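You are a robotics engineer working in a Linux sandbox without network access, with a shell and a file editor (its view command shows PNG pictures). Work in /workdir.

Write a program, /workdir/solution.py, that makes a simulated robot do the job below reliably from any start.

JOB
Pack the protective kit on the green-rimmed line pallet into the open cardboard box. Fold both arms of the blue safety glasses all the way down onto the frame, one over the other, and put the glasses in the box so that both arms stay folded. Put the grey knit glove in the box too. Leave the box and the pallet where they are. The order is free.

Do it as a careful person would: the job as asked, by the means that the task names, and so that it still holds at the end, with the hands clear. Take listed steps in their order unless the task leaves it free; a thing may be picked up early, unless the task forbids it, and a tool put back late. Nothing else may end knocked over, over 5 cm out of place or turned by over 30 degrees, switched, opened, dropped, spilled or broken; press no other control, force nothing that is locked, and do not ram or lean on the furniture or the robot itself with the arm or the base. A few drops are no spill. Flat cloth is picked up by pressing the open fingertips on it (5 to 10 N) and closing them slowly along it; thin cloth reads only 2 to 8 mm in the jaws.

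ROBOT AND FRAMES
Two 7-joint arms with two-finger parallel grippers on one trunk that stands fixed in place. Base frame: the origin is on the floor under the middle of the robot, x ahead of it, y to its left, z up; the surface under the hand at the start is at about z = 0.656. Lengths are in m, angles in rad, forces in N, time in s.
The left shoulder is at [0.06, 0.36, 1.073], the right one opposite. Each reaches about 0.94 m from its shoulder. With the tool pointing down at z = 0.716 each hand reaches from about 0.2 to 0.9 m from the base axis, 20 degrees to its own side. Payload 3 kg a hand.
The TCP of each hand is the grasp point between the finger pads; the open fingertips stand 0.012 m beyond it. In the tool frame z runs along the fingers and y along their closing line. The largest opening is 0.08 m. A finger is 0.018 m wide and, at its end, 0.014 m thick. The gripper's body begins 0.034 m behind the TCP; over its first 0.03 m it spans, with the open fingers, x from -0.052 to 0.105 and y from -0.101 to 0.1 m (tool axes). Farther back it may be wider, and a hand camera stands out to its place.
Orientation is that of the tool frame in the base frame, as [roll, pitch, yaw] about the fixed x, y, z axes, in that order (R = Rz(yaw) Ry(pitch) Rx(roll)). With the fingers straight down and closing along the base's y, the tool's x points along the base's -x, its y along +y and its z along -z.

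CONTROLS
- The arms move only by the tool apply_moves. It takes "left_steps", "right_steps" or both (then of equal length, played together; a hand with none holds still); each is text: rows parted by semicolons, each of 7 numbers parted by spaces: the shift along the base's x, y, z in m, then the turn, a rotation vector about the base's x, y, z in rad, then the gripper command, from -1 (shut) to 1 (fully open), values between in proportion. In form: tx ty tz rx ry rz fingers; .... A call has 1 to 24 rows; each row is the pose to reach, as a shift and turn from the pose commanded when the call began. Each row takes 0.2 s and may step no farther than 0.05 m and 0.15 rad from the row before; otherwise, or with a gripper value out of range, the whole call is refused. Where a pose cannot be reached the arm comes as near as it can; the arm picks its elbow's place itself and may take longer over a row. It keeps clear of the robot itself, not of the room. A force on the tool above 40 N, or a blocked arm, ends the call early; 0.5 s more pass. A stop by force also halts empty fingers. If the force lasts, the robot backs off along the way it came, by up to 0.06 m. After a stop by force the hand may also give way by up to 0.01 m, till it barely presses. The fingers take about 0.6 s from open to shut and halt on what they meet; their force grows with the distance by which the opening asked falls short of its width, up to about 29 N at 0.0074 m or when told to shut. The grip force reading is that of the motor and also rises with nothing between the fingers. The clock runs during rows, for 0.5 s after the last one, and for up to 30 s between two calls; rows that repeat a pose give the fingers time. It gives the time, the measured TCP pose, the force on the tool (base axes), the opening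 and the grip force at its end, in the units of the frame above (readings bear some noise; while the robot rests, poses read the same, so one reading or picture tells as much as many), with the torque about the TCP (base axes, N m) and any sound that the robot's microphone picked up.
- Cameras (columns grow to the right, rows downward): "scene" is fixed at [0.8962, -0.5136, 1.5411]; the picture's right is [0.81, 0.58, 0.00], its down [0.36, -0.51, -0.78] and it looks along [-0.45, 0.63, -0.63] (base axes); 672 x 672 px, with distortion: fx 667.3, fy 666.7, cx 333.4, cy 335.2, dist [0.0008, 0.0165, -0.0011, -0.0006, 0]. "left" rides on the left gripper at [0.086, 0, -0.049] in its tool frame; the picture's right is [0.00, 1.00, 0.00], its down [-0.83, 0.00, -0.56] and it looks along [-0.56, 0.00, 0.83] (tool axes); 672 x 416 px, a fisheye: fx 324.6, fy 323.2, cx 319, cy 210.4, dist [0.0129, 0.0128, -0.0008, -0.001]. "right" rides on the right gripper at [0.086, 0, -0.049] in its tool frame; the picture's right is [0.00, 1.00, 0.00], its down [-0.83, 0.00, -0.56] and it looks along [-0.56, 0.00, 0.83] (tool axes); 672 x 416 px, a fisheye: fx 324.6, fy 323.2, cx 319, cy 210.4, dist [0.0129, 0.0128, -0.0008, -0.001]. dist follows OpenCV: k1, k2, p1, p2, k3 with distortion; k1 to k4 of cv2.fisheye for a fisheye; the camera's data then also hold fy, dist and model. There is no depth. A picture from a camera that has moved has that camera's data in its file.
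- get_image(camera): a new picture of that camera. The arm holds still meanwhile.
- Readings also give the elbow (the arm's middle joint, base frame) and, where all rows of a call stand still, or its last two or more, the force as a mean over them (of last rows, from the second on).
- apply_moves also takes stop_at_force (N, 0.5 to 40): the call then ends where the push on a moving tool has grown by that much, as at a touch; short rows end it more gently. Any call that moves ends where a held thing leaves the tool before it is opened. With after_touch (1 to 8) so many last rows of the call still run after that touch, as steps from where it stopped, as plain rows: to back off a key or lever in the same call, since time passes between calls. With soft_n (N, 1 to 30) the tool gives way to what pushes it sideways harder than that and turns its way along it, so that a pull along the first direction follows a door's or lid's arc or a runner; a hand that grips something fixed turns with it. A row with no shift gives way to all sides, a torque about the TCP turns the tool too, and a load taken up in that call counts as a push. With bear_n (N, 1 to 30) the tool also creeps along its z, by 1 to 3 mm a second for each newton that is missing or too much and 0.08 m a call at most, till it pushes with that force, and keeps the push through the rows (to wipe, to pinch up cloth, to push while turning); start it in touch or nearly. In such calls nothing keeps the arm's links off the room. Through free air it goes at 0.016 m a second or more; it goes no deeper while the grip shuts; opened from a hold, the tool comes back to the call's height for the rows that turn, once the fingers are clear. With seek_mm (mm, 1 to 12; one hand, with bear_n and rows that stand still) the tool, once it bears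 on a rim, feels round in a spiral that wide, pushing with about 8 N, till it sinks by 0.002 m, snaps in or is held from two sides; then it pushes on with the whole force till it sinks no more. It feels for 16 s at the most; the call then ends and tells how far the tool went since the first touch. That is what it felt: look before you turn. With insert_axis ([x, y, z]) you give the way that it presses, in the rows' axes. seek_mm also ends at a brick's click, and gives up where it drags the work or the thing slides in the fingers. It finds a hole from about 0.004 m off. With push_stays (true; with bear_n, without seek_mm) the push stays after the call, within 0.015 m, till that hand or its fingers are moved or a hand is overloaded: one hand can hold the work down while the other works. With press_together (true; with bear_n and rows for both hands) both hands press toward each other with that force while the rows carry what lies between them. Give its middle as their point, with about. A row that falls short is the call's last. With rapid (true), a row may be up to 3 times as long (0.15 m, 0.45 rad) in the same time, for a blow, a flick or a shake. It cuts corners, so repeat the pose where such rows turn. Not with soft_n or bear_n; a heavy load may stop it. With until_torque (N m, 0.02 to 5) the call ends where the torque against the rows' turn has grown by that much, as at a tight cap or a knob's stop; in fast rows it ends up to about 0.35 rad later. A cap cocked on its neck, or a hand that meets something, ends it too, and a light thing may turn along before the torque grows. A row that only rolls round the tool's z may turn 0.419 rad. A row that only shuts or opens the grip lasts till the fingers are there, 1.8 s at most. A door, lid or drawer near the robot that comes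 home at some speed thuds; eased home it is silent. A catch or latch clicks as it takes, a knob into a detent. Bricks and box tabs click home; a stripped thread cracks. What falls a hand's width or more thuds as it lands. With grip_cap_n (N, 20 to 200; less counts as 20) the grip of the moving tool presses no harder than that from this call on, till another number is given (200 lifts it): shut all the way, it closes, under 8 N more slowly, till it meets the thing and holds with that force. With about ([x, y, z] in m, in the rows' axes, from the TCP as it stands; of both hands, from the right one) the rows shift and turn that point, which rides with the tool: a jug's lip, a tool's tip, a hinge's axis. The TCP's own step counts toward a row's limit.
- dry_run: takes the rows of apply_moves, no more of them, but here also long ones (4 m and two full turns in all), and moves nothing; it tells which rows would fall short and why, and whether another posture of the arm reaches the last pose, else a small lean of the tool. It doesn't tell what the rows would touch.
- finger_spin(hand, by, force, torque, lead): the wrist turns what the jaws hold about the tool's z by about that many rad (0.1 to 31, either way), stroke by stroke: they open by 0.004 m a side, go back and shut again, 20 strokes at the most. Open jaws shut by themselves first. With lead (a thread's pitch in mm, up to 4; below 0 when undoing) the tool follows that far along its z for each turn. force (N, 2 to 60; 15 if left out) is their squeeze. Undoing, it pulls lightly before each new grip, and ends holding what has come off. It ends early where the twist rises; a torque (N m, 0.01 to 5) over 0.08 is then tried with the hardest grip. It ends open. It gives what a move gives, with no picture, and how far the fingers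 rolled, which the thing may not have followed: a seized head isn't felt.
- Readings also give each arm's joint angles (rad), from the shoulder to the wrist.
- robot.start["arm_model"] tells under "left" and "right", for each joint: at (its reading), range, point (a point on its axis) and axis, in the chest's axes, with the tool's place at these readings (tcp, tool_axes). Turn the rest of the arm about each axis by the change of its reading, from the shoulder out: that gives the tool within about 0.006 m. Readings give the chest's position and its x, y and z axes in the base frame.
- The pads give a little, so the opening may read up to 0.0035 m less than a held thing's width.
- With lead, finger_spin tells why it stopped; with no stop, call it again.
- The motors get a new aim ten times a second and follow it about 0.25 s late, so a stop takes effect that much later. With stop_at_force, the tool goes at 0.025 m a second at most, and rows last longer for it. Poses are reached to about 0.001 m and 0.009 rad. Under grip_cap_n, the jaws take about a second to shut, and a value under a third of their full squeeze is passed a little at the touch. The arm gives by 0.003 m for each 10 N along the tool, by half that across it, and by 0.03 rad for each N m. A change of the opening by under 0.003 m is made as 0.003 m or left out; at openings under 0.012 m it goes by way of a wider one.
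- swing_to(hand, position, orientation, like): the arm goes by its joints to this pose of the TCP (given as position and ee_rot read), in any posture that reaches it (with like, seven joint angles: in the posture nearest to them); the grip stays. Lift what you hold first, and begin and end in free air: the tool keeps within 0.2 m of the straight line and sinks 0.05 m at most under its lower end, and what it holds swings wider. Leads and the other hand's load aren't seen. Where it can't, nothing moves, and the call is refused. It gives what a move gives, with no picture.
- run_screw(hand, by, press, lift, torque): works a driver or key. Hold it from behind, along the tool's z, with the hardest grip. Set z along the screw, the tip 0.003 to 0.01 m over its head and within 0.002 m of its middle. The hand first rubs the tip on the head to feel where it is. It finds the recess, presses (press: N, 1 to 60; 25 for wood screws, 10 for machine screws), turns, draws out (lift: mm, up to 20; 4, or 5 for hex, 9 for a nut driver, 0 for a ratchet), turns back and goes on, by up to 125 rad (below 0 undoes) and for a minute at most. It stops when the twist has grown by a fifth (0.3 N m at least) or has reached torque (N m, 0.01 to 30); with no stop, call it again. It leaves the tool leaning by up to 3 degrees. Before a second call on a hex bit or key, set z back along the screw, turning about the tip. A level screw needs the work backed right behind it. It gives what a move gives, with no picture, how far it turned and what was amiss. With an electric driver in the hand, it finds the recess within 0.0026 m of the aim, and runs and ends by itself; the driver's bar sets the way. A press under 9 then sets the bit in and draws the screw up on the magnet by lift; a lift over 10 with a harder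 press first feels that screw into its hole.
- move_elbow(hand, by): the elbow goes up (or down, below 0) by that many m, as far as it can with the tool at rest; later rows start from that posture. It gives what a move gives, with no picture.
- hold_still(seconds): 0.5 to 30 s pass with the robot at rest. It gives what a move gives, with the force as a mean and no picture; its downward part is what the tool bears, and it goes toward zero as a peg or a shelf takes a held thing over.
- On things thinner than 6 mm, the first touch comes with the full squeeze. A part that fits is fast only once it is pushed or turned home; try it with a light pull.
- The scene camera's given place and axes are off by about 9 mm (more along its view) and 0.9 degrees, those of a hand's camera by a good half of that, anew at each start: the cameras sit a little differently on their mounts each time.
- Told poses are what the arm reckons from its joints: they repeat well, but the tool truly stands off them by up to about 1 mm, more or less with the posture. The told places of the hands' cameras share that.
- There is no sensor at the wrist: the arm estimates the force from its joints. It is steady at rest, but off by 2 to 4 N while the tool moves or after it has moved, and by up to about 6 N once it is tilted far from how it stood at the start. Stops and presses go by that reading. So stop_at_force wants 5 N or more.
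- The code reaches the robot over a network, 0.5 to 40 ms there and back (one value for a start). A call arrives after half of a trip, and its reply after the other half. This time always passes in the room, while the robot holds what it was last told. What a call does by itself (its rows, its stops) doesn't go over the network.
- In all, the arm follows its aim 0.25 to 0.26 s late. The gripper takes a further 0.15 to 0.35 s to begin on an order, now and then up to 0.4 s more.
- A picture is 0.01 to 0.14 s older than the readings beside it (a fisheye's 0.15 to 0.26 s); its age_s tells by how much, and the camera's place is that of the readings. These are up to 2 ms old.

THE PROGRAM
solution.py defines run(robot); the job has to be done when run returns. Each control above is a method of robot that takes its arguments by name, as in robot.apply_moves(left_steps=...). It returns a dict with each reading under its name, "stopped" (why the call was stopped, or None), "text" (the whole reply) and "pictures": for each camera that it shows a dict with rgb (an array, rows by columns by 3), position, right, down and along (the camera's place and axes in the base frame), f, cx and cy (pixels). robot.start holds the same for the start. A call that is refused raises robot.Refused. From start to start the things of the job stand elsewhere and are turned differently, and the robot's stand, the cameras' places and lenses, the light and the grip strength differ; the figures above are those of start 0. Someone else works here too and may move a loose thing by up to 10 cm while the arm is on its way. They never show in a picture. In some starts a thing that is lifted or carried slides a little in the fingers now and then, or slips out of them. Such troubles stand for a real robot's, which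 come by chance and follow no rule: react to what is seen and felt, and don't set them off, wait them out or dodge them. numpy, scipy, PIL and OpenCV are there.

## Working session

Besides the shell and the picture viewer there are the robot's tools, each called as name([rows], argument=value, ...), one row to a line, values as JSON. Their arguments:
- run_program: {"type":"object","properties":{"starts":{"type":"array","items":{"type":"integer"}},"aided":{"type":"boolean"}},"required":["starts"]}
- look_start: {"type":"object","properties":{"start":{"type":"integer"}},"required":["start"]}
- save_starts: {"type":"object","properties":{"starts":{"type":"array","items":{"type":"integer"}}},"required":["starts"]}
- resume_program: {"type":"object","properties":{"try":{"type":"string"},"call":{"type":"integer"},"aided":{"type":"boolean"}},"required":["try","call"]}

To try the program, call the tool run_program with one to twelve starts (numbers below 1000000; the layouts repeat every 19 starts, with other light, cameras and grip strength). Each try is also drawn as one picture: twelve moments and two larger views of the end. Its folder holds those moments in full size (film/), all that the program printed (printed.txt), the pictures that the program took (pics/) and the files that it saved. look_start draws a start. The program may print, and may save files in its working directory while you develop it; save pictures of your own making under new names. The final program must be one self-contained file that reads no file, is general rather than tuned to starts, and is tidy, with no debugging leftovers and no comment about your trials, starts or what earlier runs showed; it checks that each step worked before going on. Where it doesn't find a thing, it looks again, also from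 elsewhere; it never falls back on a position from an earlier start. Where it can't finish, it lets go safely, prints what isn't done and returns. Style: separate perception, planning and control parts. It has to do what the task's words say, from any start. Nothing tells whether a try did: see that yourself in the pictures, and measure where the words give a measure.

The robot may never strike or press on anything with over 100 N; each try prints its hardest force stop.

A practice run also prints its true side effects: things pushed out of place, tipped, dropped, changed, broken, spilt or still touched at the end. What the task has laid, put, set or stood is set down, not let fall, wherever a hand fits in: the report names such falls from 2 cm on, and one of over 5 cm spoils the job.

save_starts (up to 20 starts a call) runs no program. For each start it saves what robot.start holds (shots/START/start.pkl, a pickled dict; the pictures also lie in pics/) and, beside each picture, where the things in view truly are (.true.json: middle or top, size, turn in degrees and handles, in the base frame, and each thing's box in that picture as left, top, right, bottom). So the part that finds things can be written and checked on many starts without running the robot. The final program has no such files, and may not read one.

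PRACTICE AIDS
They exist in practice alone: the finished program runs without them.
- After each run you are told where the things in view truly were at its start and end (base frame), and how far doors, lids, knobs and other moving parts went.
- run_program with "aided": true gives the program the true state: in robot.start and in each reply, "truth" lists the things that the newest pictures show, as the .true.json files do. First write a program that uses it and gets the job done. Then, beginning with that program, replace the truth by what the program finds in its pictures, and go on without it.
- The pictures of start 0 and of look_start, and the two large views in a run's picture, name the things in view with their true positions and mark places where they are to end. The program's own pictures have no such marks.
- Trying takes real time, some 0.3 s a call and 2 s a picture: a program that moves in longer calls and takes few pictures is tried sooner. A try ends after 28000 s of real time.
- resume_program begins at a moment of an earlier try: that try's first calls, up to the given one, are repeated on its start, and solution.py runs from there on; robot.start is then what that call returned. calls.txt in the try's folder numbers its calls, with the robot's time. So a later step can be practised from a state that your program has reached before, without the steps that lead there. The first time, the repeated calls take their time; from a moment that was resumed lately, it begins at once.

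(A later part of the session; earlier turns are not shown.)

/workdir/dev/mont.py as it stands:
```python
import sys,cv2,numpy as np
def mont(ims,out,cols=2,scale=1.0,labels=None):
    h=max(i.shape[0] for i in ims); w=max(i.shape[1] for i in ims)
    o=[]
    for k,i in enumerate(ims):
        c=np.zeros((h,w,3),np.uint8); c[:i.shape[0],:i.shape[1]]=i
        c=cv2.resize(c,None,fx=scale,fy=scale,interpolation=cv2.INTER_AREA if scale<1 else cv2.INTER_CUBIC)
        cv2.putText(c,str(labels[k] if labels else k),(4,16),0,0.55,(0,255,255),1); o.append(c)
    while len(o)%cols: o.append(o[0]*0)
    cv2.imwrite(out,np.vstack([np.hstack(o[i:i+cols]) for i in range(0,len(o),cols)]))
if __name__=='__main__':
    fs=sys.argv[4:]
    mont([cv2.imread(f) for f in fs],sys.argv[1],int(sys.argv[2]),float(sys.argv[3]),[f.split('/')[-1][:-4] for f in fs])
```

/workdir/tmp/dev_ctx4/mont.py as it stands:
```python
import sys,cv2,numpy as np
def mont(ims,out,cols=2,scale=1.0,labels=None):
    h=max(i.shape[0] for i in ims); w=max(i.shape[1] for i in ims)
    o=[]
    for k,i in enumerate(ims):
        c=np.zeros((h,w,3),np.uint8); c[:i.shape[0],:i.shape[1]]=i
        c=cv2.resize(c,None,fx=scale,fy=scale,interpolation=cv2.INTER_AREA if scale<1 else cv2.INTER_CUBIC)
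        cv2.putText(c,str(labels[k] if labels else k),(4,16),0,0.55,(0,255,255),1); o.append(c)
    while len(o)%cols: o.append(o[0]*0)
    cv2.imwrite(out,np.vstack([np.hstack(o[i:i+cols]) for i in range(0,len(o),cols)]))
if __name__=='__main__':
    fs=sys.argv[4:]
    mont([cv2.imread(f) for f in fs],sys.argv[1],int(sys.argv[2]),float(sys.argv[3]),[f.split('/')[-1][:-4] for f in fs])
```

```bash
cd /workdir && cat dev/p4_control.py; cat dev/x_log.py dev/x_trace.py; cat dev/build.sh
```

```text
# ======================================================================================
# Control: moves, jaws and pictures
# ======================================================================================

MOST_ROWS = 24
FREE_STEP = 0.030           # length of a row in free air,
LOADED_STEP = 0.018         # with a thing in the hand,
NEAR_STEP = 0.007           # and close to the work
TURN_STEP = 0.10
TOUCH_FORCE = 7.0
SEAT_FORCE = 8.0
BUMP_FORCE = 12.0


class Setback(Exception):
    """A step did not go as planned; the scene has to be looked at again."""


class Blocked(Setback):
    """The arm ran into something."""


class Rig:
    """The robot's arms, jaws and cameras."""

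    def __init__(self, robot):
        self.robot, self.readings = robot, robot.start
        self.openings = dict.fromkeys(HANDS, FULL_OPENING)
        self.cameras = {name: Camera(picture) for name, picture in robot.start["pictures"].items()}
        self.first_views = [View(self.cameras[name], picture) for name, picture in robot.start["pictures"].items()]

    def pose(self, hand):
        return (np.array(self.readings[f"{hand}_position"]),
                Rotation.from_euler("xyz", self.readings[f"{hand}_ee_rot"]).as_matrix())

    def width(self, hand):
        return self.readings[f"{hand}_gripper_width"]

    def view(self, name):
        """A picture taken at rest, since the hand cameras lag behind the readings."""
        self.readings = self.robot.hold_still(seconds=0.5)
        picture = self.robot.get_image(camera=name)["pictures"][name]
        return View(self.cameras[name], picture, self.width(name) if name in HANDS else FULL_OPENING)

    def swing(self, path):
        """Go by the joints to the hover at which a path starts."""
        angles = Rotation.from_matrix(path.orientations[0]).as_euler("xyz")
        self._call(self.robot.swing_to, hand=path.hand, position=path.positions[0].tolist(),
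                   orientation=angles.tolist(), like=path.joints.tolist())
        if self.readings["stopped"] or np.linalg.norm(self.pose(path.hand)[0] - path.positions[0]) > 0.01:
            raise Setback(f"the {path.hand} hand did not reach its hover")

    def glide(self, hand, poses, step=FREE_STEP):
        """Move in straight lines through the poses."""
        stop = self._play(hand, self._rows(hand, poses, step))
        if stop:
            raise (Blocked if "blocked" in stop else Setback)(f"the {hand} hand {stop.split(';')[0]}")

    def feel(self, hand, position, step, force=TOUCH_FORCE):
        """Move slowly to a position, stopping at a touch. Returns whether it touched."""
        rows = self._rows(hand, [(position, self.pose(hand)[1])], step)
        return bool(self._play(hand, rows, stop_at_force=force))

    def jaws(self, hand, opening):
        self.openings[hand] = opening
        self._play(hand, [self.pose(hand)])

    def grip(self, hand):
        """Shut the jaws, and wait until they have sunk into what they hold."""
        for _ in range(5):
            before = self.width(hand)
            self.jaws(hand, 0.0)
            if before - self.width(hand) < 0.0007:
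                return

    def _rows(self, hand, poses, step):
        """The way through the poses, cut into steps that the controller accepts."""
        rows = [self.pose(hand)]
        for position, orientation in poses:
            last_position, last_orientation = rows[-1]
            shift, spin = position - last_position, turn_between(last_orientation, orientation)
            count = int(max(np.linalg.norm(shift) / step, np.linalg.norm(spin) / TURN_STEP)) + 1
            rows += [(last_position + shift * share, turn(spin * share) @ last_orientation)
                     for share in np.arange(1, count + 1) / count]
        return rows[1:]

    def _play(self, hand, rows, **options):
        """Send the rows. Returns why they were stopped, or None."""
        grip = 2 * self.openings[hand] / FULL_OPENING - 1
        for first in range(0, len(rows), MOST_ROWS):
            position, orientation = self.pose(hand)
            steps = "; ".join(" ".join(f"{number:.5f}" for number in (*(p - position), *turn_between(orientation, o), grip))
                              for p, o in rows[first:first + MOST_ROWS])
            self._call(self.robot.apply_moves, **{f"{hand}_steps": steps}, **options)
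            if self.readings["stopped"]:
                return self.readings["stopped"]
        return None

    def _call(self, control, **arguments):
        try:
            self.readings = control(**arguments)
        except self.robot.Refused as refusal:
            raise Setback(f"a move was refused: {refusal}") from refusal


class Pilot:
    """Makes whole motions of one hand at a time, with the other hand parked."""

    def __init__(self, rig, planner):
        self.rig, self.planner = rig, planner
        self.busy_hand = None

    def rise(self, hand, hover=HOVER_EMPTY, step=FREE_STEP):
        position, orientation = self.rig.pose(hand)
        if self.planner.box is not None and position[2] < self.planner.box.rim + hover - 0.005:
            way = self.planner.descent(hand, position, hover)[-2::-1]
            self.rig.glide(hand, [(point, orientation) for point in way], step)

    def park(self, hand):
        parking = self.planner.parking(hand)
        if np.linalg.norm(self.rig.pose(hand)[0] - parking.positions[0]) > 0.02:
            self.rise(hand)
            self.rig.swing(parking)

    def withdraw(self):
        """Leave the work with both hands, as far as each can."""
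        for hand in sorted(HANDS, key=lambda hand: hand != self.busy_hand):
            try:
                self.park(hand)
            except Setback as setback:
                print(f"Could not withdraw: {setback}.")

    def fly(self, path):
        """Bring a hand to the hover at which a path starts."""
        self.park(HANDS[1 - HANDS.index(path.hand)])
        self.rise(path.hand)
        self.rig.swing(path)
        self.busy_hand = path.hand

    def come_down(self, path, opening, check):
        """Follow a path's descent, calling `check` at its hover and again shortly before its end."""
        self.fly(path)
        self.rig.jaws(path.hand, opening)
        check(path.hand)
        self.rig.glide(path.hand, path.poses(1, DESCENT_STEPS - 1))
        check(path.hand)
        end, orientation = path.poses()[DESCENT_STEPS - 1]
        if self.rig.feel(path.hand, end + 0.003 * Z, 0.005, BUMP_FORCE):
            raise Setback(f"the {path.hand} hand met something on its way down")
        if self.rig.feel(path.hand, end, 0.001):                # the ground is a little higher than measured
            self.rig.glide(path.hand, [(self.rig.pose(path.hand)[0] + GROUND_GAP * Z, orientation)])

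    def fold(self, path, check):
        """Sweep an arm of the glasses down and press it lightly. Returns whether its stop was felt."""
        self.come_down(path, 0.0, check)
        sweep = path.poses(DESCENT_STEPS, DESCENT_STEPS + SWEEP_STEPS)
        end, orientation = sweep.pop()
        self.rig.glide(path.hand, sweep + [(end + 0.003 * Z, orientation)], NEAR_STEP)
        felt = self.rig.feel(path.hand, end - 0.008 * Z, 0.0005, SEAT_FORCE)
        self.rig.glide(path.hand, [(end + 0.02 * Z, orientation)], NEAR_STEP)
        self.rise(path.hand)
        return felt

    def pick(self, take, hold, check):
        """Grip a thing. If the grip is not snug, try again just beside it."""
        hand = take.hand
        self.come_down(take, hold.opening, check)
        position, orientation = self.rig.pose(hand)
        self.rig.grip(hand)
        for aside in (-0.004, 0.004, -0.002, 0.002):
            if self.rig.width(hand) > hold.snug_width:
                self.rig.jaws(hand, hold.opening)
                self.rig.glide(hand, [(position + aside * hold.thing.axes[:, 0], orientation)])
                self.rig.grip(hand)
        self.check_grip(hand, hold)

    def holds(self, hand, hold):
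        return self.rig.openings[hand] == 0 and hold.widths[0] < self.rig.width(hand) < hold.widths[1]

    def check_grip(self, hand, hold):
        if not self.holds(hand, hold):
            raise Setback(f"the {hand} hand does not hold its thing")

    def lay(self, path, hold, start):
        """Follow a path from the step `start` on, feel for the support at its end, and let go."""
        hand, end = path.hand, path.positions[-1]
        self.rig.glide(hand, path.poses(start, -1) + [(end + 0.02 * Z, path.orientations[-1])], LOADED_STEP)
        self.check_grip(hand, hold)
        self.rig.feel(hand, end, 0.002)
        self.release(hand, hold)

    def release(self, hand, hold):
        self.rig.jaws(hand, hold.opening)
        position, orientation = self.rig.pose(hand)
        self.rig.glide(hand, [(position + 0.04 * Z, orientation)], NEAR_STEP)
        self.rise(hand)

    def put_back(self, take, hold):
        """After a setback: take what the hand still holds back as far as that goes, set it down, and let go."""
        hand = take.hand
        self.rig.jaws(hand, self.rig.openings[hand])            # lets jaws that have lost their thing close
        if self.holds(hand, hold) and np.linalg.norm(self.rig.pose(hand)[0] - hold.point) > 0.01:
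            with suppress(Setback):
                self.rise(hand, HOVER_LOADED, LOADED_STEP)
                self.rig.swing(take)
                self.rig.glide(hand, take.poses(1, -1), LOADED_STEP)
            if self.holds(hand, hold):
                self.rig.feel(hand, np.r_[self.rig.pose(hand)[0][:2], hold.point[2] + hold.release_lift], 0.003)
        self.release(hand, hold)

    def carry(self, move, check, check_box):
        """Take a thing, lift it over the rim, and lay it in the box."""
        hand = move.take.hand
        try:
            self.pick(move.take, move.hold, check)
            self.rig.glide(hand, move.take.poses(0, -1)[::-1], LOADED_STEP)
            self.check_grip(hand, move.hold)
            self.rig.swing(move.put)
            check_box(hand)
            self.lay(move.put, move.hold, 1)
        except Setback:
            self.put_back(move.take, move.hold)
            raise

    def shift(self, move, check):
        """Take a thing, and move it low over the pallet."""
        try:
            self.pick(move.take, move.hold, check)
            self.lay(move.put, move.hold, 0)
        except Setback:
            self.put_back(move.take, move.hold)
            raise


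# ---------------- dev only: logging wrapper ----------------
import pickle, time
np.set_printoptions(suppress=True, precision=3, linewidth=200)
class Spy:
    def __init__(s, robot):
        s._r = robot; s.start = robot.start; s.Refused = robot.Refused; s.log = []; s.last = robot.start; s.n = 0
        if len(s.start.get('pictures', {})) < 3:
            s.start = dict(s.start); s.start['pictures'] = {n: robot.get_image(camera=n)['pictures'][n] for n in ('scene', 'right', 'left')}
        s.truth = {t['name']: t for t in robot.start.get('truth', [])}; s.tag = ''; s.say = print
    def __getattr__(s, name):
        f = getattr(s._r, name)
        def call(**kw):
            s.n += 1
            r = f(**kw)
            if name == 'get_image':
                T = {t['name']: t for t in r.get('truth') or []}; s.truth.update(T)
                s.log.append((s.tag, kw['camera'], r['pictures'][kw['camera']], r.get('truth'), {k: v for k, v in s.last.items() if k not in ('pictures', 'text')}))
            else:
                s.last = r
                if r.get('stopped') and 'as was asked' not in r['stopped'] or 'sound' in r: s.say('STOP', r.get('stopped'), r.get('sound', ''))
            return r
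        return call
    def save(s):
        pickle.dump(s.log, open('log.pkl', 'wb')); pickle.dump(s.start, open('start.pkl', 'wb'))
_run = run
def run(robot):
    import traceback, builtins
    spy = Spy(robot); out = open('trace.txt', 'w'); depth = [0]
    def say(*a): print('%5.1f #%-3d' % (spy.last['clock'], spy.n) + ' ' * depth[0], *a, file=out, flush=True)
    spy.say = say
    def show(a):
        if isinstance(a, Path): return '%s[%s s%.0f]' % (a.hand[0], a.positions[-1].round(3), a.score * 1e3)
        if isinstance(a, Move): return show(a.take) + show(a.put) + ' at%s turn%.0f' % (((a.hold.point - a.hold.thing.origin) @ a.hold.thing.axes).round(3), np.degrees(wrap(a.spot[3])))
        if isinstance(a, Glasses): return 'G%s y%.0f up%s f%s' % (a.origin.round(3), np.degrees(a.yaw), a.axes[2].round(2), np.degrees(a.folds).round(1))
        if isinstance(a, Glove): return 'V%s y%.0f t%d' % (a.origin.round(3), np.degrees(a.yaw), a.thumb)
        if isinstance(a, Box): return 'B%s y%.1f' % (a.origin.round(3), np.degrees(a.yaw))
        if isinstance(a, (str, int, float, np.bool_)): return str(a)[:40]
        if isinstance(a, np.ndarray) and a.size == 3: return str(a.round(3))
        return ''
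    def tr(kind):
        T = spy.truth; g = T.get('safety glasses')
        if kind == 'g' and g: return 'TRUE %s y%s tilt%s f%s' % (g['centre'], g['yaw'], g['tilt'], [T.get(n, {}).get('now') for n in ('glasses left arm', 'glasses right arm')])
        if kind == 'v' and 'knit glove' in T: return 'TRUE %s' % T['knit glove']['centre']
        if kind == 'b' and 'open carton' in T: return 'TRUE %s y%s' % (T['open carton']['top'], T['open carton']['yaw'])
        return ''
    def hook(cls, name, after=None):
        f = getattr(cls, name, None)
        if f is None: return
        def g(self, *a, **k):
            if not after: say('>' + name, ' '.join(filter(None, map(show, a))))
            old = spy.tag; spy.tag = name; depth[0] += 1; t = time.process_time()
            try: r = f(self, *a, **k)
            except Exception as e:
                depth[0] -= 1; spy.tag = old
                if not hasattr(e, 'said'): e.said = 1; say('!' + name, repr(e)[:200])
                raise
            depth[0] -= 1; spy.tag = old
            if after: say(name, show(r), after(self, *a))
            return r
        setattr(cls, name, g)
    def off(a, b): return 'off%.0fmm/%.0fd ' % (1000 * np.linalg.norm(a.origin - b.origin), np.degrees(wrap(a.yaw - b.yaw))) if a and b else ''
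    PL = Planner(robot.start)
    def clear(rig, h):
        c = spy.truth.get('open carton')
        if not c: return 99
        cs, r = PL.arms[h].body(np.array([rig.readings[h + '_joint angles']]), finger_spheres(.07))
        return 1000 * (Box(np.array([*c['top'][:2], .72]), np.radians(c['yaw'])).wall_distance(cs[0]) - r).min()
    G = lambda s, *a: (off(s.glasses, a[0]) if a and isinstance(a[0], Glasses) else '') + show(s.glasses) + ' ' + tr('g') + ' pic%d' % len(spy.log)
    V = lambda s, *a: off(s.glove, a[0]) + show(s.glove) + (' mid%s ' % s.glove.base.round(3) if s.glove else '') + tr('v') + ' pic%d' % len(spy.log)
    for n in ('find_glasses', 'track_glasses'): hook(Scout, n, G)
    hook(Scout, 'track_glove', V)
    for n in ('examine_glasses', 'examine_glove'): hook(Scout, n, lambda s, *a: ' pic%d' % len(spy.log))
    for n in ('spot_box', 'measure_box'): hook(Scout, n, lambda s, *a: show(s.box) + ' ' + tr('b'))
    for n in ('check_glasses', 'check_glove', 'bare_top'): hook(Scout, n, lambda s, *a, n=n: tr('g' if 'sses' in n else 'v') + ' pic%d' % len(spy.log))
    for n in ('fold', 'carry', 'shift', 'put_back', 'roll'): hook(Pilot, n)
    hook(Pilot, 'check_grip', lambda s, h, *a: 'w%.4f z%.3f' % (s.rig.width(h), s.rig.pose(h)[0][2]))
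    hook(Rig, 'feel', lambda s, h, p, *a: 'left%.4f F%s w%.4f clr%.0f' % (np.linalg.norm(s.pose(h)[0] - p), s.readings[h + '_wrist_force'], s.width(h), clear(s, h)))
    hook(Rig, 'grip', lambda s, h: 'w%.4f z%.4f' % (s.width(h), s.pose(h)[0][2]))
    _view = Scout.view
    def view(s, name):
        v = _view(s, name); pk = lambda t: t and dict(vars(t))
        spy.log[-1][4]['known'] = dict(mount=v.camera.mount.copy(), glasses=pk(s.glasses), glove=pk(s.glove), box=pk(s.box)); return v
    Scout.view = view
    try: _run(spy)
    except Exception: say(traceback.format_exc()); raise
    finally: say('END cpu %.0f' % time.process_time()); spy.save()
#!/bin/bash
# usage: build.sh [extra dev files...]; with none, the final program
cd /workdir/dev
cat p1_geometry.py p1b_things.py p2a_view.py p2b_find.py p3a_arm.py p3b_plans.py p4_control.py $(ls p5*.py 2>/dev/null) "$@" > ../solution.py
python -m py_compile ../solution.py && rm -rf ../__pycache__ && wc -l ../solution.py
```

```bash
cd /workdir && P=runs/040_start157/pics; python dev/mont.py /tmp/m.png 2 0.9 $P/121_right.png $P/125_right.png $P/130_right.png $P/133_right.png $P/149_right.png $P/153_right.png; sed -n 95,125p runs/040_start157/calls.txt; cat dev/p1b_things.py
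```

```text
95 158.7 s swing_to
96 161.2 s swing_to
97 161.9 s apply_moves
98 162.9 s hold_still
99 162.9 s get_image
100 166.2 s swing_to
101 166.9 s apply_moves
102 167.9 s hold_still
103 167.9 s get_image
104 172.4 s swing_to
105 173.1 s apply_moves
106 174.1 s hold_still
107 174.1 s get_image
108 177.7 s apply_moves
109 178.7 s hold_still
110 178.7 s get_image
111 181.7 s apply_moves
112 183.6 s apply_moves
113 189.1 s apply_moves
114 189.8 s apply_moves
115 193.7 s apply_moves
116 195.9 s apply_moves
117 197.4 s apply_moves
118 199.1 s apply_moves
119 202.2 s apply_moves
120 203.7 s swing_to
121 204.4 s apply_moves
122 205.4 s hold_still
123 205.4 s get_image
124 207.8 s swing_to
125 208.5 s apply_moves


# The glasses' own frame: u runs from the left hinge to the right one, v from the lens's
# lower edge to the brow bar, and w from the front of the lens towards the ears.
LEFT_ARM, RIGHT_ARM = 0, 1
HINGES = np.array([[-0.072, 0.015, 0.041], [0.072, 0.023, 0.041]])
FOLD_STOP = np.radians(88)
FOLD_TOLERANCE = np.radians(6)      # how far pictures may misjudge a folded arm
ROD_RADIUS = 0.0027
HALF_BROW = np.array([[0.013, 0.0218, 0.0056], [0.033, 0.0218, 0.0070], [0.048, 0.0218, 0.0125],
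                      [0.060, 0.0218, 0.0225], [0.0684, 0.0218, 0.0345], [0.072, 0.0218, 0.041]])
BROW = np.vstack([HALF_BROW[::-1] * [-1, 1, 1], HALF_BROW])
LENS_EDGES = np.vstack([BROW * [1, 0, 1] + [0, v, -0.0056] for v in (-0.0225, 0.0225)])
# One arm, as (distance from the hinge, bend inward, bend along v).
ARM_SHAPE = np.array([[0.0, 0.0, 0.0], [0.045, -0.0022, 0.0005], [0.0887, -0.0006, -0.003], [0.1116, 0.0056, -0.0213]])

# The glove's own frame: x runs from the middle of the hem to the fingers, y to the thumb.
GLOVE_OUTLINE = 0.001 * np.array([
    (0, 29), (57, 30), (65, 38), (73, 58), (85, 71), (104, 81), (110, 79), (114, 71), (101, 60), (91, 47),
    (98, 42), (127, 51), (155, 60), (166, 58), (166, 46), (139, 31), (166, 28), (177, 21), (175, 12),
    (153, 2), (174, -4), (180, -12), (175, -20), (145, -25), (166, -41), (168, -50), (158, -53),
    (128, -45), (98, -40), (68, -37), (51, -30), (1, -29)])
GLOVE_THICKNESS = 0.028
GLOVE_HEM = np.array([0.003, 0.0, 0.016])


@dataclass
class Thing:
    """A loose thing's pose."""
    origin: np.ndarray
    axes: np.ndarray

    def world(self, points):
        return np.asarray(points) @ self.axes.T + self.origin

    @property
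    def yaw(self):
        return azimuth(self.axes[:, 0])


@dataclass
class Glasses(Thing):
    folds: np.ndarray = field(default_factory=lambda: np.zeros(2))

    @staticmethod
    def arm_axes(arm, fold):
        """Rows: along the arm, inward from it, and along its hinge, in the glasses' frame."""
        side = np.sign(HINGES[arm, 0])
        return np.array([[-side * np.sin(fold), 0, np.cos(fold)], [-side * np.cos(fold), 0, -np.sin(fold)], Y])

    def arm(self, arm, fold=None):
        fold = self.folds[arm] if fold is None else fold
        return self.world(HINGES[arm] + ARM_SHAPE @ self.arm_axes(arm, fold))

    def rods(self):
        """The blue parts as polylines: left arm, right arm, brow bar."""
        return [self.arm(LEFT_ARM), self.arm(RIGHT_ARM), self.world(BROW)]

    def points(self):
        return np.vstack([resample(rod, 0.008) for rod in self.rods()] + [self.world(LENS_EDGES)])

    @property
    def middle(self):
        return self.world([0, 0, 0.025])

    @property
    def lowest(self):
        arms = np.vstack([self.arm(LEFT_ARM), self.arm(RIGHT_ARM)])
        return min(self.world(LENS_EDGES)[:, 2].min(), arms[:, 2].min() - ROD_RADIUS)

    @property
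    def base(self):
        return np.array([*self.middle[:2], self.lowest])

    @property
    def open_arms(self):
        return [arm for arm in (LEFT_ARM, RIGHT_ARM) if self.folds[arm] < FOLD_STOP - FOLD_TOLERANCE]

    @property
    def raised_arms(self):
        """The open arms that a fingertip can push down: those of glasses that lie on their lens."""
        return self.open_arms if self.lens_down else []

    @property
    def folded(self):
        return replace(self, folds=np.full(2, FOLD_STOP))

    def with_folded(self, arm):
        return replace(self, folds=np.where(np.arange(2) == arm, FOLD_STOP, self.folds))

    @property
    def nearest_way(self):
        """The one of the frame's own six directions that points most nearly up."""
        up = self.axes[2]
        return np.sign(up) * (np.abs(up) == np.abs(up).max())

    @property
    def lens_down(self):
        return self.nearest_way[2] > 0


@dataclass
class Glove(Thing):
    thumb: int = 1      # +1 with the thumb on the left of the fingers' direction, else -1

    def outline(self):
        flat = resample(np.vstack([GLOVE_OUTLINE, GLOVE_OUTLINE[:1]]), 0.012)
        return np.column_stack([flat[:, 0], flat[:, 1] * self.thumb, np.full(len(flat), GLOVE_HEM[2])])

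    def points(self):
        palm = [(x, y, GLOVE_THICKNESS) for x in np.arange(0.01, 0.16, 0.02) for y in (-0.015, 0.015)]
        return self.world(np.vstack([self.outline(), palm]))

    @property
    def base(self):
        return self.world([0.085, 0.005 * self.thumb, 0.0])

    @property
    def hem(self):
        return self.world(GLOVE_HEM)
```

View /tmp/m.png

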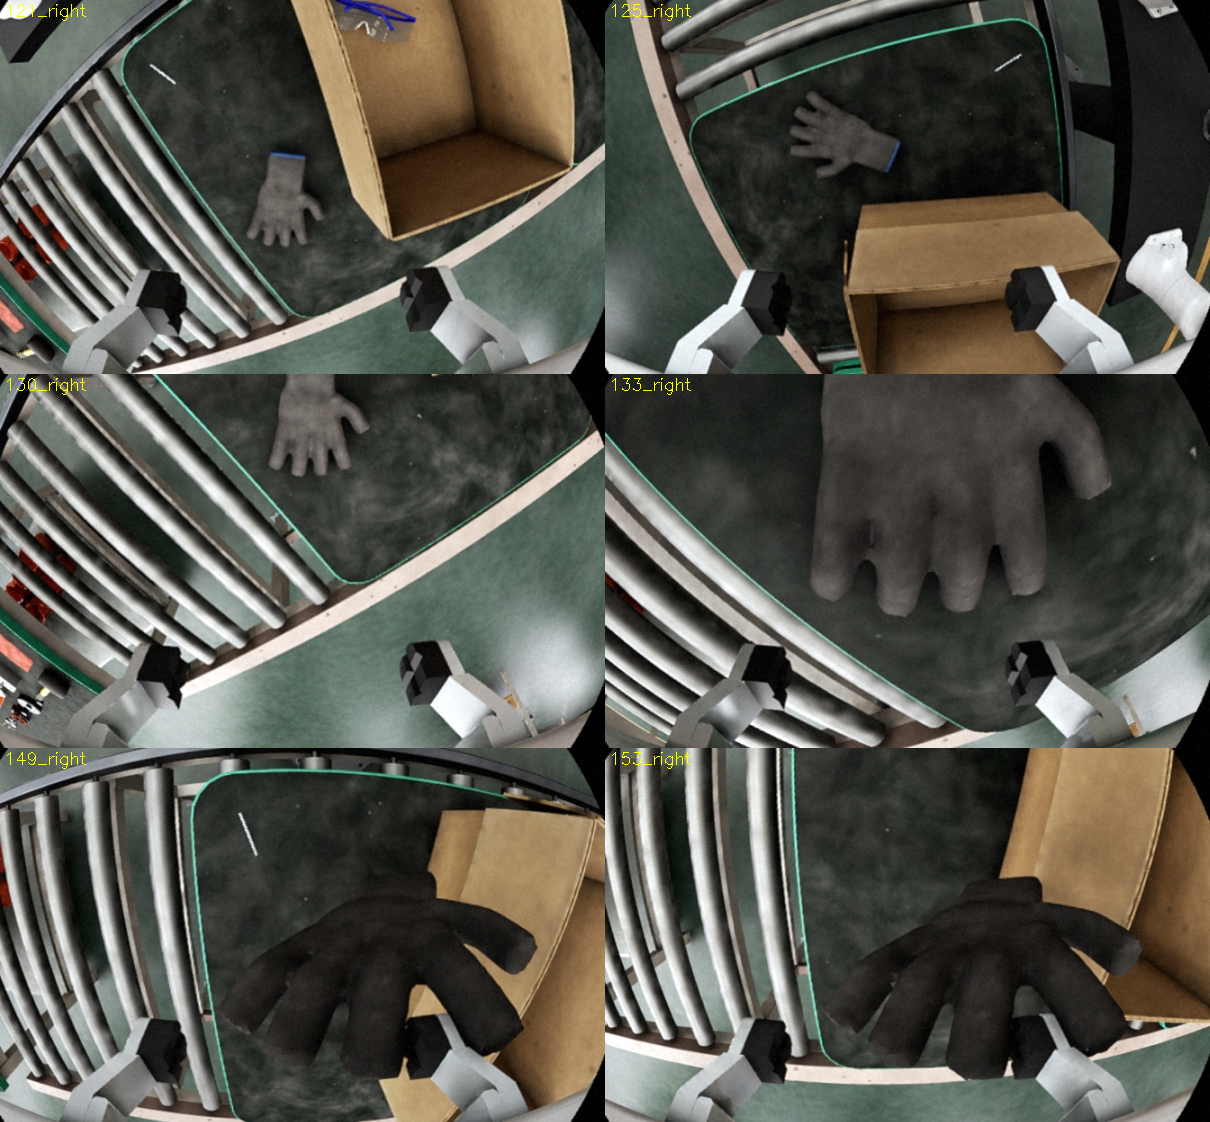

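```bash
cd /workdir && cat dev/p3b_plans.py
```

```text
HAND_SPHERES = hand_spheres()
SHUT_FINGERTIPS = 0.001 * np.array(list(product(range(-9, 10, 2), range(-14, 15, 2), range(-12, 1, 2))))
NO_POINTS = np.zeros((0, 3))
WALL_GAP = 0.010            # least distance kept from the box,
THING_GAP = 0.007           # from other things,
WORK_GAP = 0.0035           # and of the gripper's body from the thing worked on
GROUND_GAP = 0.0015         # least height of a fingertip over the pallet
EDGE_GAP = 0.070            # a thing that is lifted nearer than this to the pallet's edge could fall off it
AMPLE_MARGIN = 0.020        # more room than this makes a path no better
CROWDED_SCORE = -0.020      # a way into the box that scores less lays two things all but in touch
HOVER_EMPTY = 0.075         # height of the TCP over the box's rim while the arm swings
HOVER_LOADED = 0.140
HOVER_REACH = 0.71          # farthest that the TCP hovers from the shoulder
DESCENT_STEPS = 7
SWEEP_STEPS = 11
CARRY_STEPS = 6


@dataclass
class Path:
    """Tool poses for one hand, with the postures in which they start and end."""
    hand: str
    positions: np.ndarray
    orientations: np.ndarray
    joints: np.ndarray
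    end_joints: np.ndarray
    score: float

    def poses(self, start=0, stop=None):
        return list(zip(self.positions, self.orientations))[start:stop]


@dataclass
class Hold:
    """How a thing may be taken."""
    thing: Thing
    point: np.ndarray       # the TCP's place on it
    grips: list             # pairs of a tool orientation and its cost
    opening: float
    widths: tuple           # what the jaws read while they hold it
    release_lift: float     # how much higher it is let go than it was taken
    carry_lift: float       # how high it is lifted to be moved over the pallet
    snug_width: float = np.inf      # a soft thing that reads wider than this may be squeezed out

    @cached_property
    def body(self):
        return self.thing.points()

    def point_for(self, grip):
        """The TCP's place for a grip: raised a little if a leaning fingertip would scrape the ground."""
        lowest = self.point[2] + ((SHUT_FINGERTIPS + Z * FINGERTIP) @ grip[2]).min()
        return self.point + Z * max(self.thing.base[2] + GROUND_GAP - lowest, 0)

    def laid(self, spots, points):
        """Where points of the thing come to be when it is set down at each spot (x, y, z, turn)."""
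        return (points - self.thing.base) @ turn(spots[:, 3:] * Z).transpose(0, 2, 1) + spots[:, None, :3]

    def load(self, grip, radius=0.004):
        """The thing as spheres in the tool frame."""
        points = (thinned(self.body, 40) - self.point) @ grip
        return np.column_stack([points, np.full(len(points), radius)])

    def moved(self, spot):
        """The thing as it lies once it is set down at a spot."""
        return replace(self.thing, origin=self.laid(spot[None], self.thing.origin[None])[0, 0],
                       axes=turn(Z * spot[3]) @ self.thing.axes)


@dataclass
class Move:
    """A way to move a thing: the hold, the paths that take it and set it down, and the spot where it ends."""
    hold: Hold
    take: Path
    put: Path
    spot: np.ndarray

    @property
    def score(self):
        return self.take.score + self.put.score

    @property
    def result(self):
        return self.hold.moved(self.spot)


def grips_across(yaw, leans, rolls=(0.0,)):
    """Orientations whose jaws close across the heading `yaw`, leaning along it and rolled about it."""
    def both_ways(sizes):
        return sorted({sign * size for size in sizes for sign in (-1, 1)})
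    return [(turn(heading(yaw) * roll) @ tool_down(yaw + flip, lean, yaw), 0.015 * abs(lean) + 0.1 * abs(roll))
            for flip, lean, roll in product((0, np.pi), both_ways(leans), both_ways(rolls))]


def frame_holds(glasses):
    """The ways to take the glasses by their frame, the best first; none if they stand on end."""
    places = {(0, 0, 1): [(-0.052, 0.0, 0.017), (0.052, 0.0, 0.017)],       # lens down: across an end, where it rises
              (0, 0, -1): [(-0.035, 0.0, 0.006), (0.035, 0.0, 0.006)],      # lens up: across the lens
              (0, -1, 0): [(-0.022, 0.007, 0.025)],                         # on an edge: over lens and arms,
              (0, 1, 0): [(0.0, 0.014, 0.025)]}                             # which also shuts the arms
    grips, held = grips_across(glasses.yaw, (0.0, 0.2, 0.4)), glasses if glasses.lens_down else glasses.folded
    return [Hold(held, glasses.world(place), [(grip, cost + 0.015 * rank) for grip, cost in grips],
                 FULL_OPENING if glasses.nearest_way[1] else 0.07, (0.028, 0.055), 0.001, 0.04)
            for rank, place in enumerate(places.get(tuple(glasses.nearest_way), []))]


def arm_hold(glasses, arm):
    """By the top of a standing arm."""
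    along = Glasses.arm_axes(arm, glasses.folds[arm])[0] @ glasses.axes.T
    grips = grips_across(glasses.yaw + np.pi / 2, (0.0, 0.25, 0.5, 0.7), (0.0, 0.25))
    return Hold(glasses, glasses.world(HINGES[arm] - 0.002 * Y) + 0.086 * along, grips, 0.04, (0.001, 0.012), 0.0, 0.04)


def wrist_hold(glove):
    """Low across the glove's wrist, short of the thumb. It is snug once the wrist arches up between the pads."""
    return Hold(glove, glove.world([0.040, 0.0, 0.0145]), grips_across(glove.yaw, (0.0, 0.2, 0.4)), FULL_OPENING,
                (0.002, 0.035), 0.014, 0.085, snug_width=0.011)


def finger_hold(glove):
    """Across the ends of the glove's fingers, to draw it away from the box."""
    return Hold(glove, glove.world([0.160, -0.013 * glove.thumb, 0.015]), grips_across(glove.yaw, (0.0, 0.2, 0.4)),
                FULL_OPENING, (0.002, 0.045), 0.006, 0.02)


def distance_to(points, centres):
    return cKDTree(points).query(centres)[0] if len(points) else np.full(centres.shape[:-1], np.inf)


def crowding(points, laid):
    """The cost of laying a thing close to, or over, these points."""
    apart = distance_to(points * (X + Y), laid * (X + Y))
    return 0.08 * np.clip(1 - apart.min(axis=1) / 0.03, 0, 1) ** 2 + 0.3 * np.mean(apart < 0.014, axis=1)


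class Planner:
    """Chooses tool paths that the arms can follow without touching anything but their work."""

    def __init__(self, start):
        chest = np.array(start["chest position"])
        self.arms = {hand: ArmModel(start["arm_model"][hand], chest) for hand in HANDS}
        self.box = None
        self.edge = NO_POINTS       # the pallet's rim
        self.wall_gap = WALL_GAP

    def keep_further_off(self):
        """Leave more room to the box from now on."""
        self.wall_gap += 0.006

    # ---- paths in general ----

    def descent(self, hand, position, hover):
        """Positions from a hover straight down to `position`; a far hover is drawn in a little."""
        top = np.array([position[0], position[1], max(self.box.rim + hover, position[2])])
        out = (top - self.arms[hand].shoulder) * (X + Y)
        start = top - unit(out) * max(np.linalg.norm(out) - HOVER_REACH, 0)
        top[2] = max(top[2] - 0.06, position[2])
        return np.vstack([start, np.linspace(top, position, DESCENT_STEPS - 1)])

    def rank(self, hand, positions, orientations, costs, opening, others=NO_POINTS, work=None, load=None, joints=None):
        """The candidates that are reachable and clear, best first, as (index, Path).

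        positions is candidates x steps x 3; orientations has one entry for each candidate, or for
        each of its steps. No part of the arm may touch `others`. `work` gives, for each step, the
        points that only the fingers may touch. `load` are spheres in the tool frame that have to
        clear the box's walls. `joints` is the posture to start from, if the arm has no choice.
        """
        arm, fingers, (count, steps) = self.arms[hand], finger_spheres(opening), positions.shape[:2]
        orientations = np.broadcast_to(np.reshape(orientations, (count, -1, 3, 3)), (count, steps, 3, 3))
        extra = fingers if load is None else np.vstack([fingers, load])
        tool = np.vstack([HAND_SPHERES, extra])
        at_end = tool[:, :3] @ orientations[:, -1].transpose(0, 2, 1) + positions[:, -1:]
        alive = np.flatnonzero((self.box.wall_distance(at_end) - tool[:, 3]).min(axis=1) > self.wall_gap)
        if not len(alive):
            return []
        first = np.zeros((count, 7))
        first[alive] = arm.posture(positions[alive, 0], orientations[alive, 0])[0] if joints is None else joints
        joints, margin = first[alive], np.full(len(alive), AMPLE_MARGIN)
        for step in range(steps):
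            joints, miss = arm.follow(joints, positions[alive, step], orientations[alive, step])
            centres, radii = arm.body(joints, extra)
            body = len(radii) - len(extra)
            own = body + len(fingers)
            to_work = distance_to(work[step] if work else NO_POINTS, centres[:, :body]) - radii[:body]
            margin = np.min([
                margin,
                (self.box.wall_distance(centres) - radii).min(axis=1) - self.wall_gap,
                (centres[:, :body, 2] - radii[:body]).min(axis=1) - self.box.floor - THING_GAP,
                (distance_to(others, centres[:, :own]) - radii[:own]).min(axis=1) - THING_GAP,
                3 * (to_work.min(axis=1) - WORK_GAP),
                0.1 * (arm.slack(joints) - 0.08),
                np.where(miss < 0.002, np.inf, -1)], axis=0)
            alive, joints, margin = alive[margin > 0], joints[margin > 0], margin[margin > 0]
            if not len(alive):
                return []
        paths = [(i, Path(hand, positions[i], orientations[i], first[i], end, room - costs[i]))
                 for i, end, room in zip(alive, joints, margin)]
        return sorted(paths, key=lambda pair: -pair[1].score)

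    def best(self, *arguments, **options):
        paths = self.rank(*arguments, **options)
        return paths[0][1] if paths else None

    def high_pose(self, hand, ahead, outward, yaw=0.0):
        """A pose well above all things, placed from the hand's shoulder."""
        arm = self.arms[hand]
        position = arm.shoulder + [ahead, outward * np.sign(arm.shoulder[1]), 0.17]
        joints = arm.posture(position, tool_down(yaw))[0][0]
        return Path(hand, position[None], tool_down(yaw)[None], joints, joints, 0.0)

    def parking(self, hand):
        """A pose beside the work, out of the other arm's way."""
        return self.high_pose(hand, 0.32, 0.12)

    def lookouts(self):
        """Poses from which the hand cameras together see all that the arms reach."""
        return [self.high_pose(hand, ahead, outward) for hand in HANDS
                for ahead, outward in ((0.35, -0.15), (0.60, -0.15), (0.50, -0.36))]

    def nearer_hand(self, place):
        return min(HANDS, key=lambda hand: np.linalg.norm(place - self.arms[hand].shoulder))

    # ---- looking ----

    def look(self, hand, points, yaws, lean=0.0, distance=0.34):
        """A hover from which the hand's camera sees the points, near one of `yaws` and the given lean."""
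        middle = (points.min(axis=0) + points.max(axis=0)) / 2
        positions, orientations, costs = [], [], []
        for yaw, tilt, aim in product(np.arange(24) * np.pi / 12, (-0.2, 0.0, 0.2, 0.4, 0.55), (0.08, 0.25, 0.42)):
            orientation = tool_down(yaw, tilt, yaw)
            slope = CAMERA_PITCH - tilt - aim
            sight = heading(yaw) * np.sin(slope) - Z * np.cos(slope)
            eye_over_tcp = orientation @ CAMERA_IN_TOOL
            rise = max(distance * np.cos(slope), self.box.rim + HOVER_EMPTY + eye_over_tcp[2] - middle[2])
            eye = middle - sight * rise / np.cos(slope)
            unseen = np.mean(self.box.hides(eye, points) | ~self._in_sight(points - eye, orientation))
            positions.append([eye - eye_over_tcp])
            orientations.append(orientation)
            costs.append(unseen + 0.1 * np.abs(wrap(yaw - np.array(yaws))).min() + 0.15 * abs(tilt - lean) + 0.1 * aim)
        return self.best(hand, np.array(positions), np.array(orientations), costs, FULL_OPENING)

    @staticmethod
    def _in_sight(offsets, orientation):
        sine, cosine = np.sin(CAMERA_PITCH), np.cos(CAMERA_PITCH)
        x, y, z = (offsets @ orientation @ np.array([[0, 1, 0], [-cosine, 0, -sine], [-sine, 0, cosine]]).T).T
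        across = np.hypot(x, y) + 1e-9
        x, y = np.arctan2(across, z) * np.array([x, y]) / across
        return clear_of_hand(x, y + 0.03, FULL_OPENING) & (y > -0.58) & (np.abs(x) < 0.9)

    # ---- folding ----

    def fold_by(self, hand, glasses, arm, others):
        """The shut fingertips come down behind one arm, sweep it round its hinge to the stop, and rise."""
        angles = np.linspace(min(glasses.folds[arm], FOLD_STOP - 0.1), FOLD_STOP, SWEEP_STEPS)
        other_is_down = glasses.folds[1 - arm] > 1.3
        to_other = glasses.axes[:, 1] * np.sign(HINGES[1 - arm, 1] - HINGES[arm, 1])

        def touching(orientation, angle, gap):
            along, inward, hinge = Glasses.arm_axes(arm, angle) @ glasses.axes.T
            radius = np.interp(angle, [0, FOLD_STOP], [0.078, 0.064])
            tip = glasses.world(HINGES[arm] - 0.001 * Y) + along * radius - orientation[:, 2] * FINGERTIP
            bulk = SHUT_FINGERTIPS @ orientation.T
            return tip - inward * ((bulk[np.abs(bulk @ hinge) < ROD_RADIUS] @ inward).max() + ROD_RADIUS + 0.001 + gap)

        positions, orientations, costs = [], [], []
        leans = [(0.0, 0.0)] + list(product((0.25, 0.5, 0.7), np.arange(8) * np.pi / 4))
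        for quarter, twist, (lean, toward) in product(range(4), (0.0, -0.3, 0.3), leans):
            orientation = tool_down(glasses.yaw + quarter * np.pi / 2 + twist, lean, glasses.yaw + toward)
            dip = other_is_down * max(-orientation[:, 2] @ to_other, 0)     # the low edge would land on the other arm
            if dip < 0.2:
                sweep = [touching(orientation, angle, 0.0) for angle in angles]
                positions.append(np.vstack([self.descent(hand, touching(orientation, angles[0], 0.018), HOVER_EMPTY),
                                            sweep, self.descent(hand, sweep[-1], HOVER_EMPTY)[::-2]]))
                orientations.append(orientation)
                costs.append(0.012 * lean + 0.012 * abs(twist) + 0.002 * (quarter % 2) + 0.04 * dip)
        angles = np.r_[np.full(DESCENT_STEPS, angles[0]), angles, np.full(DESCENT_STEPS, FOLD_STOP)]
        still = others if other_is_down else np.vstack([others, resample(glasses.arm(1 - arm), 0.008)])
        work = [np.vstack([resample(glasses.arm(arm, angle), 0.008), glasses.world(BROW)]) for angle in angles]
        return self.best(hand, np.array(positions), np.array(orientations), costs, 0.0, still, work)

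    def fold_in_turn(self, glasses, arms, others, busy_hand=None):
        """Paths that fold the arms in this order, as far as that can be done. The hand at work is favoured."""
        paths = []
        for arm in arms:
            choice = [path for hand in HANDS if (path := self.fold_by(hand, glasses, arm, others))]
            if not choice:
                break
            paths.append(max(choice, key=lambda path: path.score + 0.006 * (path.hand == busy_hand)))
            glasses, busy_hand = glasses.with_folded(arm), paths[-1].hand
        return paths

    def next_fold(self, glasses, arms, others, busy_hand):
        """The one of `arms` that is best folded first and its path, or None."""
        plans = [(order[0], paths) for order in permutations(arms)
                 if (paths := self.fold_in_turn(glasses, order, others, busy_hand))]
        if not plans:
            return None
        arm, paths = max(plans, key=lambda plan: sum(1 + path.score for path in plan[1]))
        return arm, paths[0]

    # ---- carrying ----

    def clear_of_edge(self, hold):
        return distance_to(self.edge * (X + Y), hold.point * (X + Y)) > EDGE_GAP

    def takes(self, hand, hold, others):
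        """The ways in which a hand can come down on a thing, best first."""
        orientations, costs = zip(*hold.grips)
        positions = np.array([self.descent(hand, hold.point_for(grip), HOVER_LOADED) for grip in orientations])
        work = [hold.body] * DESCENT_STEPS
        return [path for _, path in self.rank(hand, positions, orientations, costs, hold.opening, others, work)]

    def puts(self, hand, grip, hold, spots, costs, others):
        """The ways down from a hover that set a held thing on one of the spots, best first."""
        if not len(spots):
            return []
        ends = hold.laid(spots, hold.point[None])[:, 0] + Z * hold.release_lift
        positions = np.array([self.descent(hand, end, HOVER_LOADED) for end in ends])
        orientations = turn(spots[:, 3:] * Z) @ grip
        return self.rank(hand, positions, orientations, costs, hold.opening, others, load=hold.load(grip))

    def box_spots(self, hold, fineness):
        """The spots at which a thing lies on the box's floor, clear of its walls."""
        grid = product(np.linspace(-0.12, 0.12, 12 * fineness + 1), np.linspace(-0.08, 0.08, 8 * fineness + 1),
                       np.linspace(0, 2 * np.pi, 12 * fineness, endpoint=False))
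        spots = np.array([[*self.box.world([x, y, BOX_FLOOR]), self.box.yaw + yaw - hold.thing.yaw]
                          for x, y, yaw in grid])
        return spots[self.box.contains(hold.laid(spots, hold.body), WALL_GAP + 0.004).all(axis=1)]

    def footprints(self, hold, fineness):
        """Parts of the box's floor that a thing and the fingers that lay it could take, with their costs."""
        spots, options = self.box_spots(hold, fineness), []
        ways = [(hand, take.orientations[-1], 0.0) for hand in HANDS for take in self.takes(hand, hold, NO_POINTS)[:2]]
        ways += [(self.nearer_hand(self.box.origin), grip, 0.012) for grip, cost in hold.grips if cost == 0]
        for hand, grip, extra in ways:
            shape = np.vstack([hold.body, finger_spheres(hold.opening + 0.02)[:, :3] @ grip.T + hold.point])
            laid = hold.laid(spots, shape)
            paths = self.puts(hand, grip, hold, spots, np.full(len(spots), extra), NO_POINTS)
            options += [(laid[i], -path.score) for i, path in paths[::len(paths) // 80 + 1]]
        return options

    def pack_on_grid(self, holds, others, next_hold, fineness):
        spots = self.box_spots(holds[0], fineness)
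        laid = holds[0].laid(spots, holds[0].body[::2])
        costs = crowding(others, laid)
        footprints = self.footprints(next_hold, fineness) if next_hold else []
        if footprints:
            costs += np.min([crowding(shape, laid) + cost for shape, cost in footprints], axis=0)
        moves = [Move(hold, take, put, spots[i]) for hold, hand in product(holds, HANDS)
                 for take in self.takes(hand, hold, others)[:5 * fineness]
                 for i, put in self.puts(hand, take.orientations[-1], hold, spots, costs, others)[:1]]
        return max(moves, key=lambda move: (self.clear_of_edge(move.hold), move.score), default=None)

    def pack(self, holds, others, next_hold=None):
        """The best move that lays a thing in the box by one of its holds, or None.

        With `next_hold`, room is left in the box for that thing. Where room is short, more spots are tried.
        """
        if self.box.wall_distance(holds[0].body).min() < 0:        # it would catch on a flap
            return None
        move = self.pack_on_grid(holds, others, next_hold, 1)
        if move is not None and move.put.score < CROWDED_SCORE:
            return self.pack_on_grid(holds, others, next_hold, 2)
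        return move

    # ---- making room ----

    def glasses_workable(self, glasses, others):
        """Whether the glasses can be folded, and safely lifted into the box, from where they lie."""
        move = self.pack(frame_holds(glasses.folded), others)
        return move is not None and self.clear_of_edge(move.hold) and any(
            len(self.fold_in_turn(glasses, order, others)) == len(order) for order in permutations(glasses.raised_arms))

    def pallet_spots(self, hold, bare, others):
        """Spots on the bare pallet where the hand nearer to the box can take a thing, and their costs."""
        grid = np.array(list(product(np.arange(-0.39, 0.31, 0.03), np.arange(-0.3, 0.31, 0.03), [0.0],
                                     np.arange(-4, 5) * np.pi / 6)))
        spots = grid + [*hold.thing.base, 0.0]
        laid = hold.laid(spots, thinned(hold.body, 40))
        room = np.minimum(bare.room_at(laid), distance_to(others, laid) - 0.02).min(axis=1)
        costs = (0.04 * np.linalg.norm(grid[:, :2], axis=1) + 0.003 * np.abs(grid[:, 3]) - 0.5 * np.minimum(room, 0.04)
                 - 0.2 * np.minimum(self.box.wall_distance(laid).min(axis=1), 0.12)
                 - 0.3 * np.minimum(distance_to(self.edge, laid).min(axis=1), EDGE_GAP))
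        spots, costs = spots[room > 0.015], costs[room > 0.015]
        hand, best = self.nearer_hand(self.box.origin), np.full(len(spots), np.inf)
        for grip in [grip for grip, cost in hold.grips if cost == 0]:
            for i, path in self.puts(hand, grip, hold, spots, costs, others):
                best[i] = min(best[i], -path.score)
        return spots[np.isfinite(best)], best[np.isfinite(best)]

    def shifts(self, take, hold, spots, costs, others):
        """The ways low over the pallet from a take to each of the spots, best first.

        A thing that lies close to the box may start out as close as it is.
        """
        shares = np.r_[np.linspace(0, 1, CARRY_STEPS), 1.0]
        lifts = np.r_[np.full(CARRY_STEPS, hold.carry_lift), hold.release_lift]
        ends = hold.laid(spots, hold.point[None])
        positions = hold.point + shares[:, None] * (ends - hold.point) + lifts[:, None] * Z
        spins = turn((spots[:, 3, None] * shares).reshape(-1, 1) * Z).reshape(len(spots), -1, 3, 3)
        grip = take.orientations[-1]
        load = hold.load(grip, min(0.004, self.box.wall_distance(hold.body).min() - self.wall_gap - 0.003))
        return self.rank(take.hand, positions, spins @ grip, costs, hold.opening, others, load=load,
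                         joints=take.end_joints)

    def make_room(self, holds, packing_hold, bare, others, workable):
        """A move, by one of the holds, to a spot on the pallet where the thing is `workable`, or None."""
        spots, costs = self.pallet_spots(packing_hold, bare, others)
        for hold in sorted(holds, key=self.clear_of_edge, reverse=True) if len(spots) else ():
            takes = sorted((take for hand in HANDS for take in self.takes(hand, hold, others)), key=lambda t: -t.score)
            moves = [Move(hold, take, shift, spots[i]) for take in takes[:3]
                     for i, shift in self.shifts(take, hold, spots, costs, others)[:12:3]]
            for move in sorted(moves, key=lambda move: -move.score)[:6]:
                if workable(move.result):
                    return move
        return None
```

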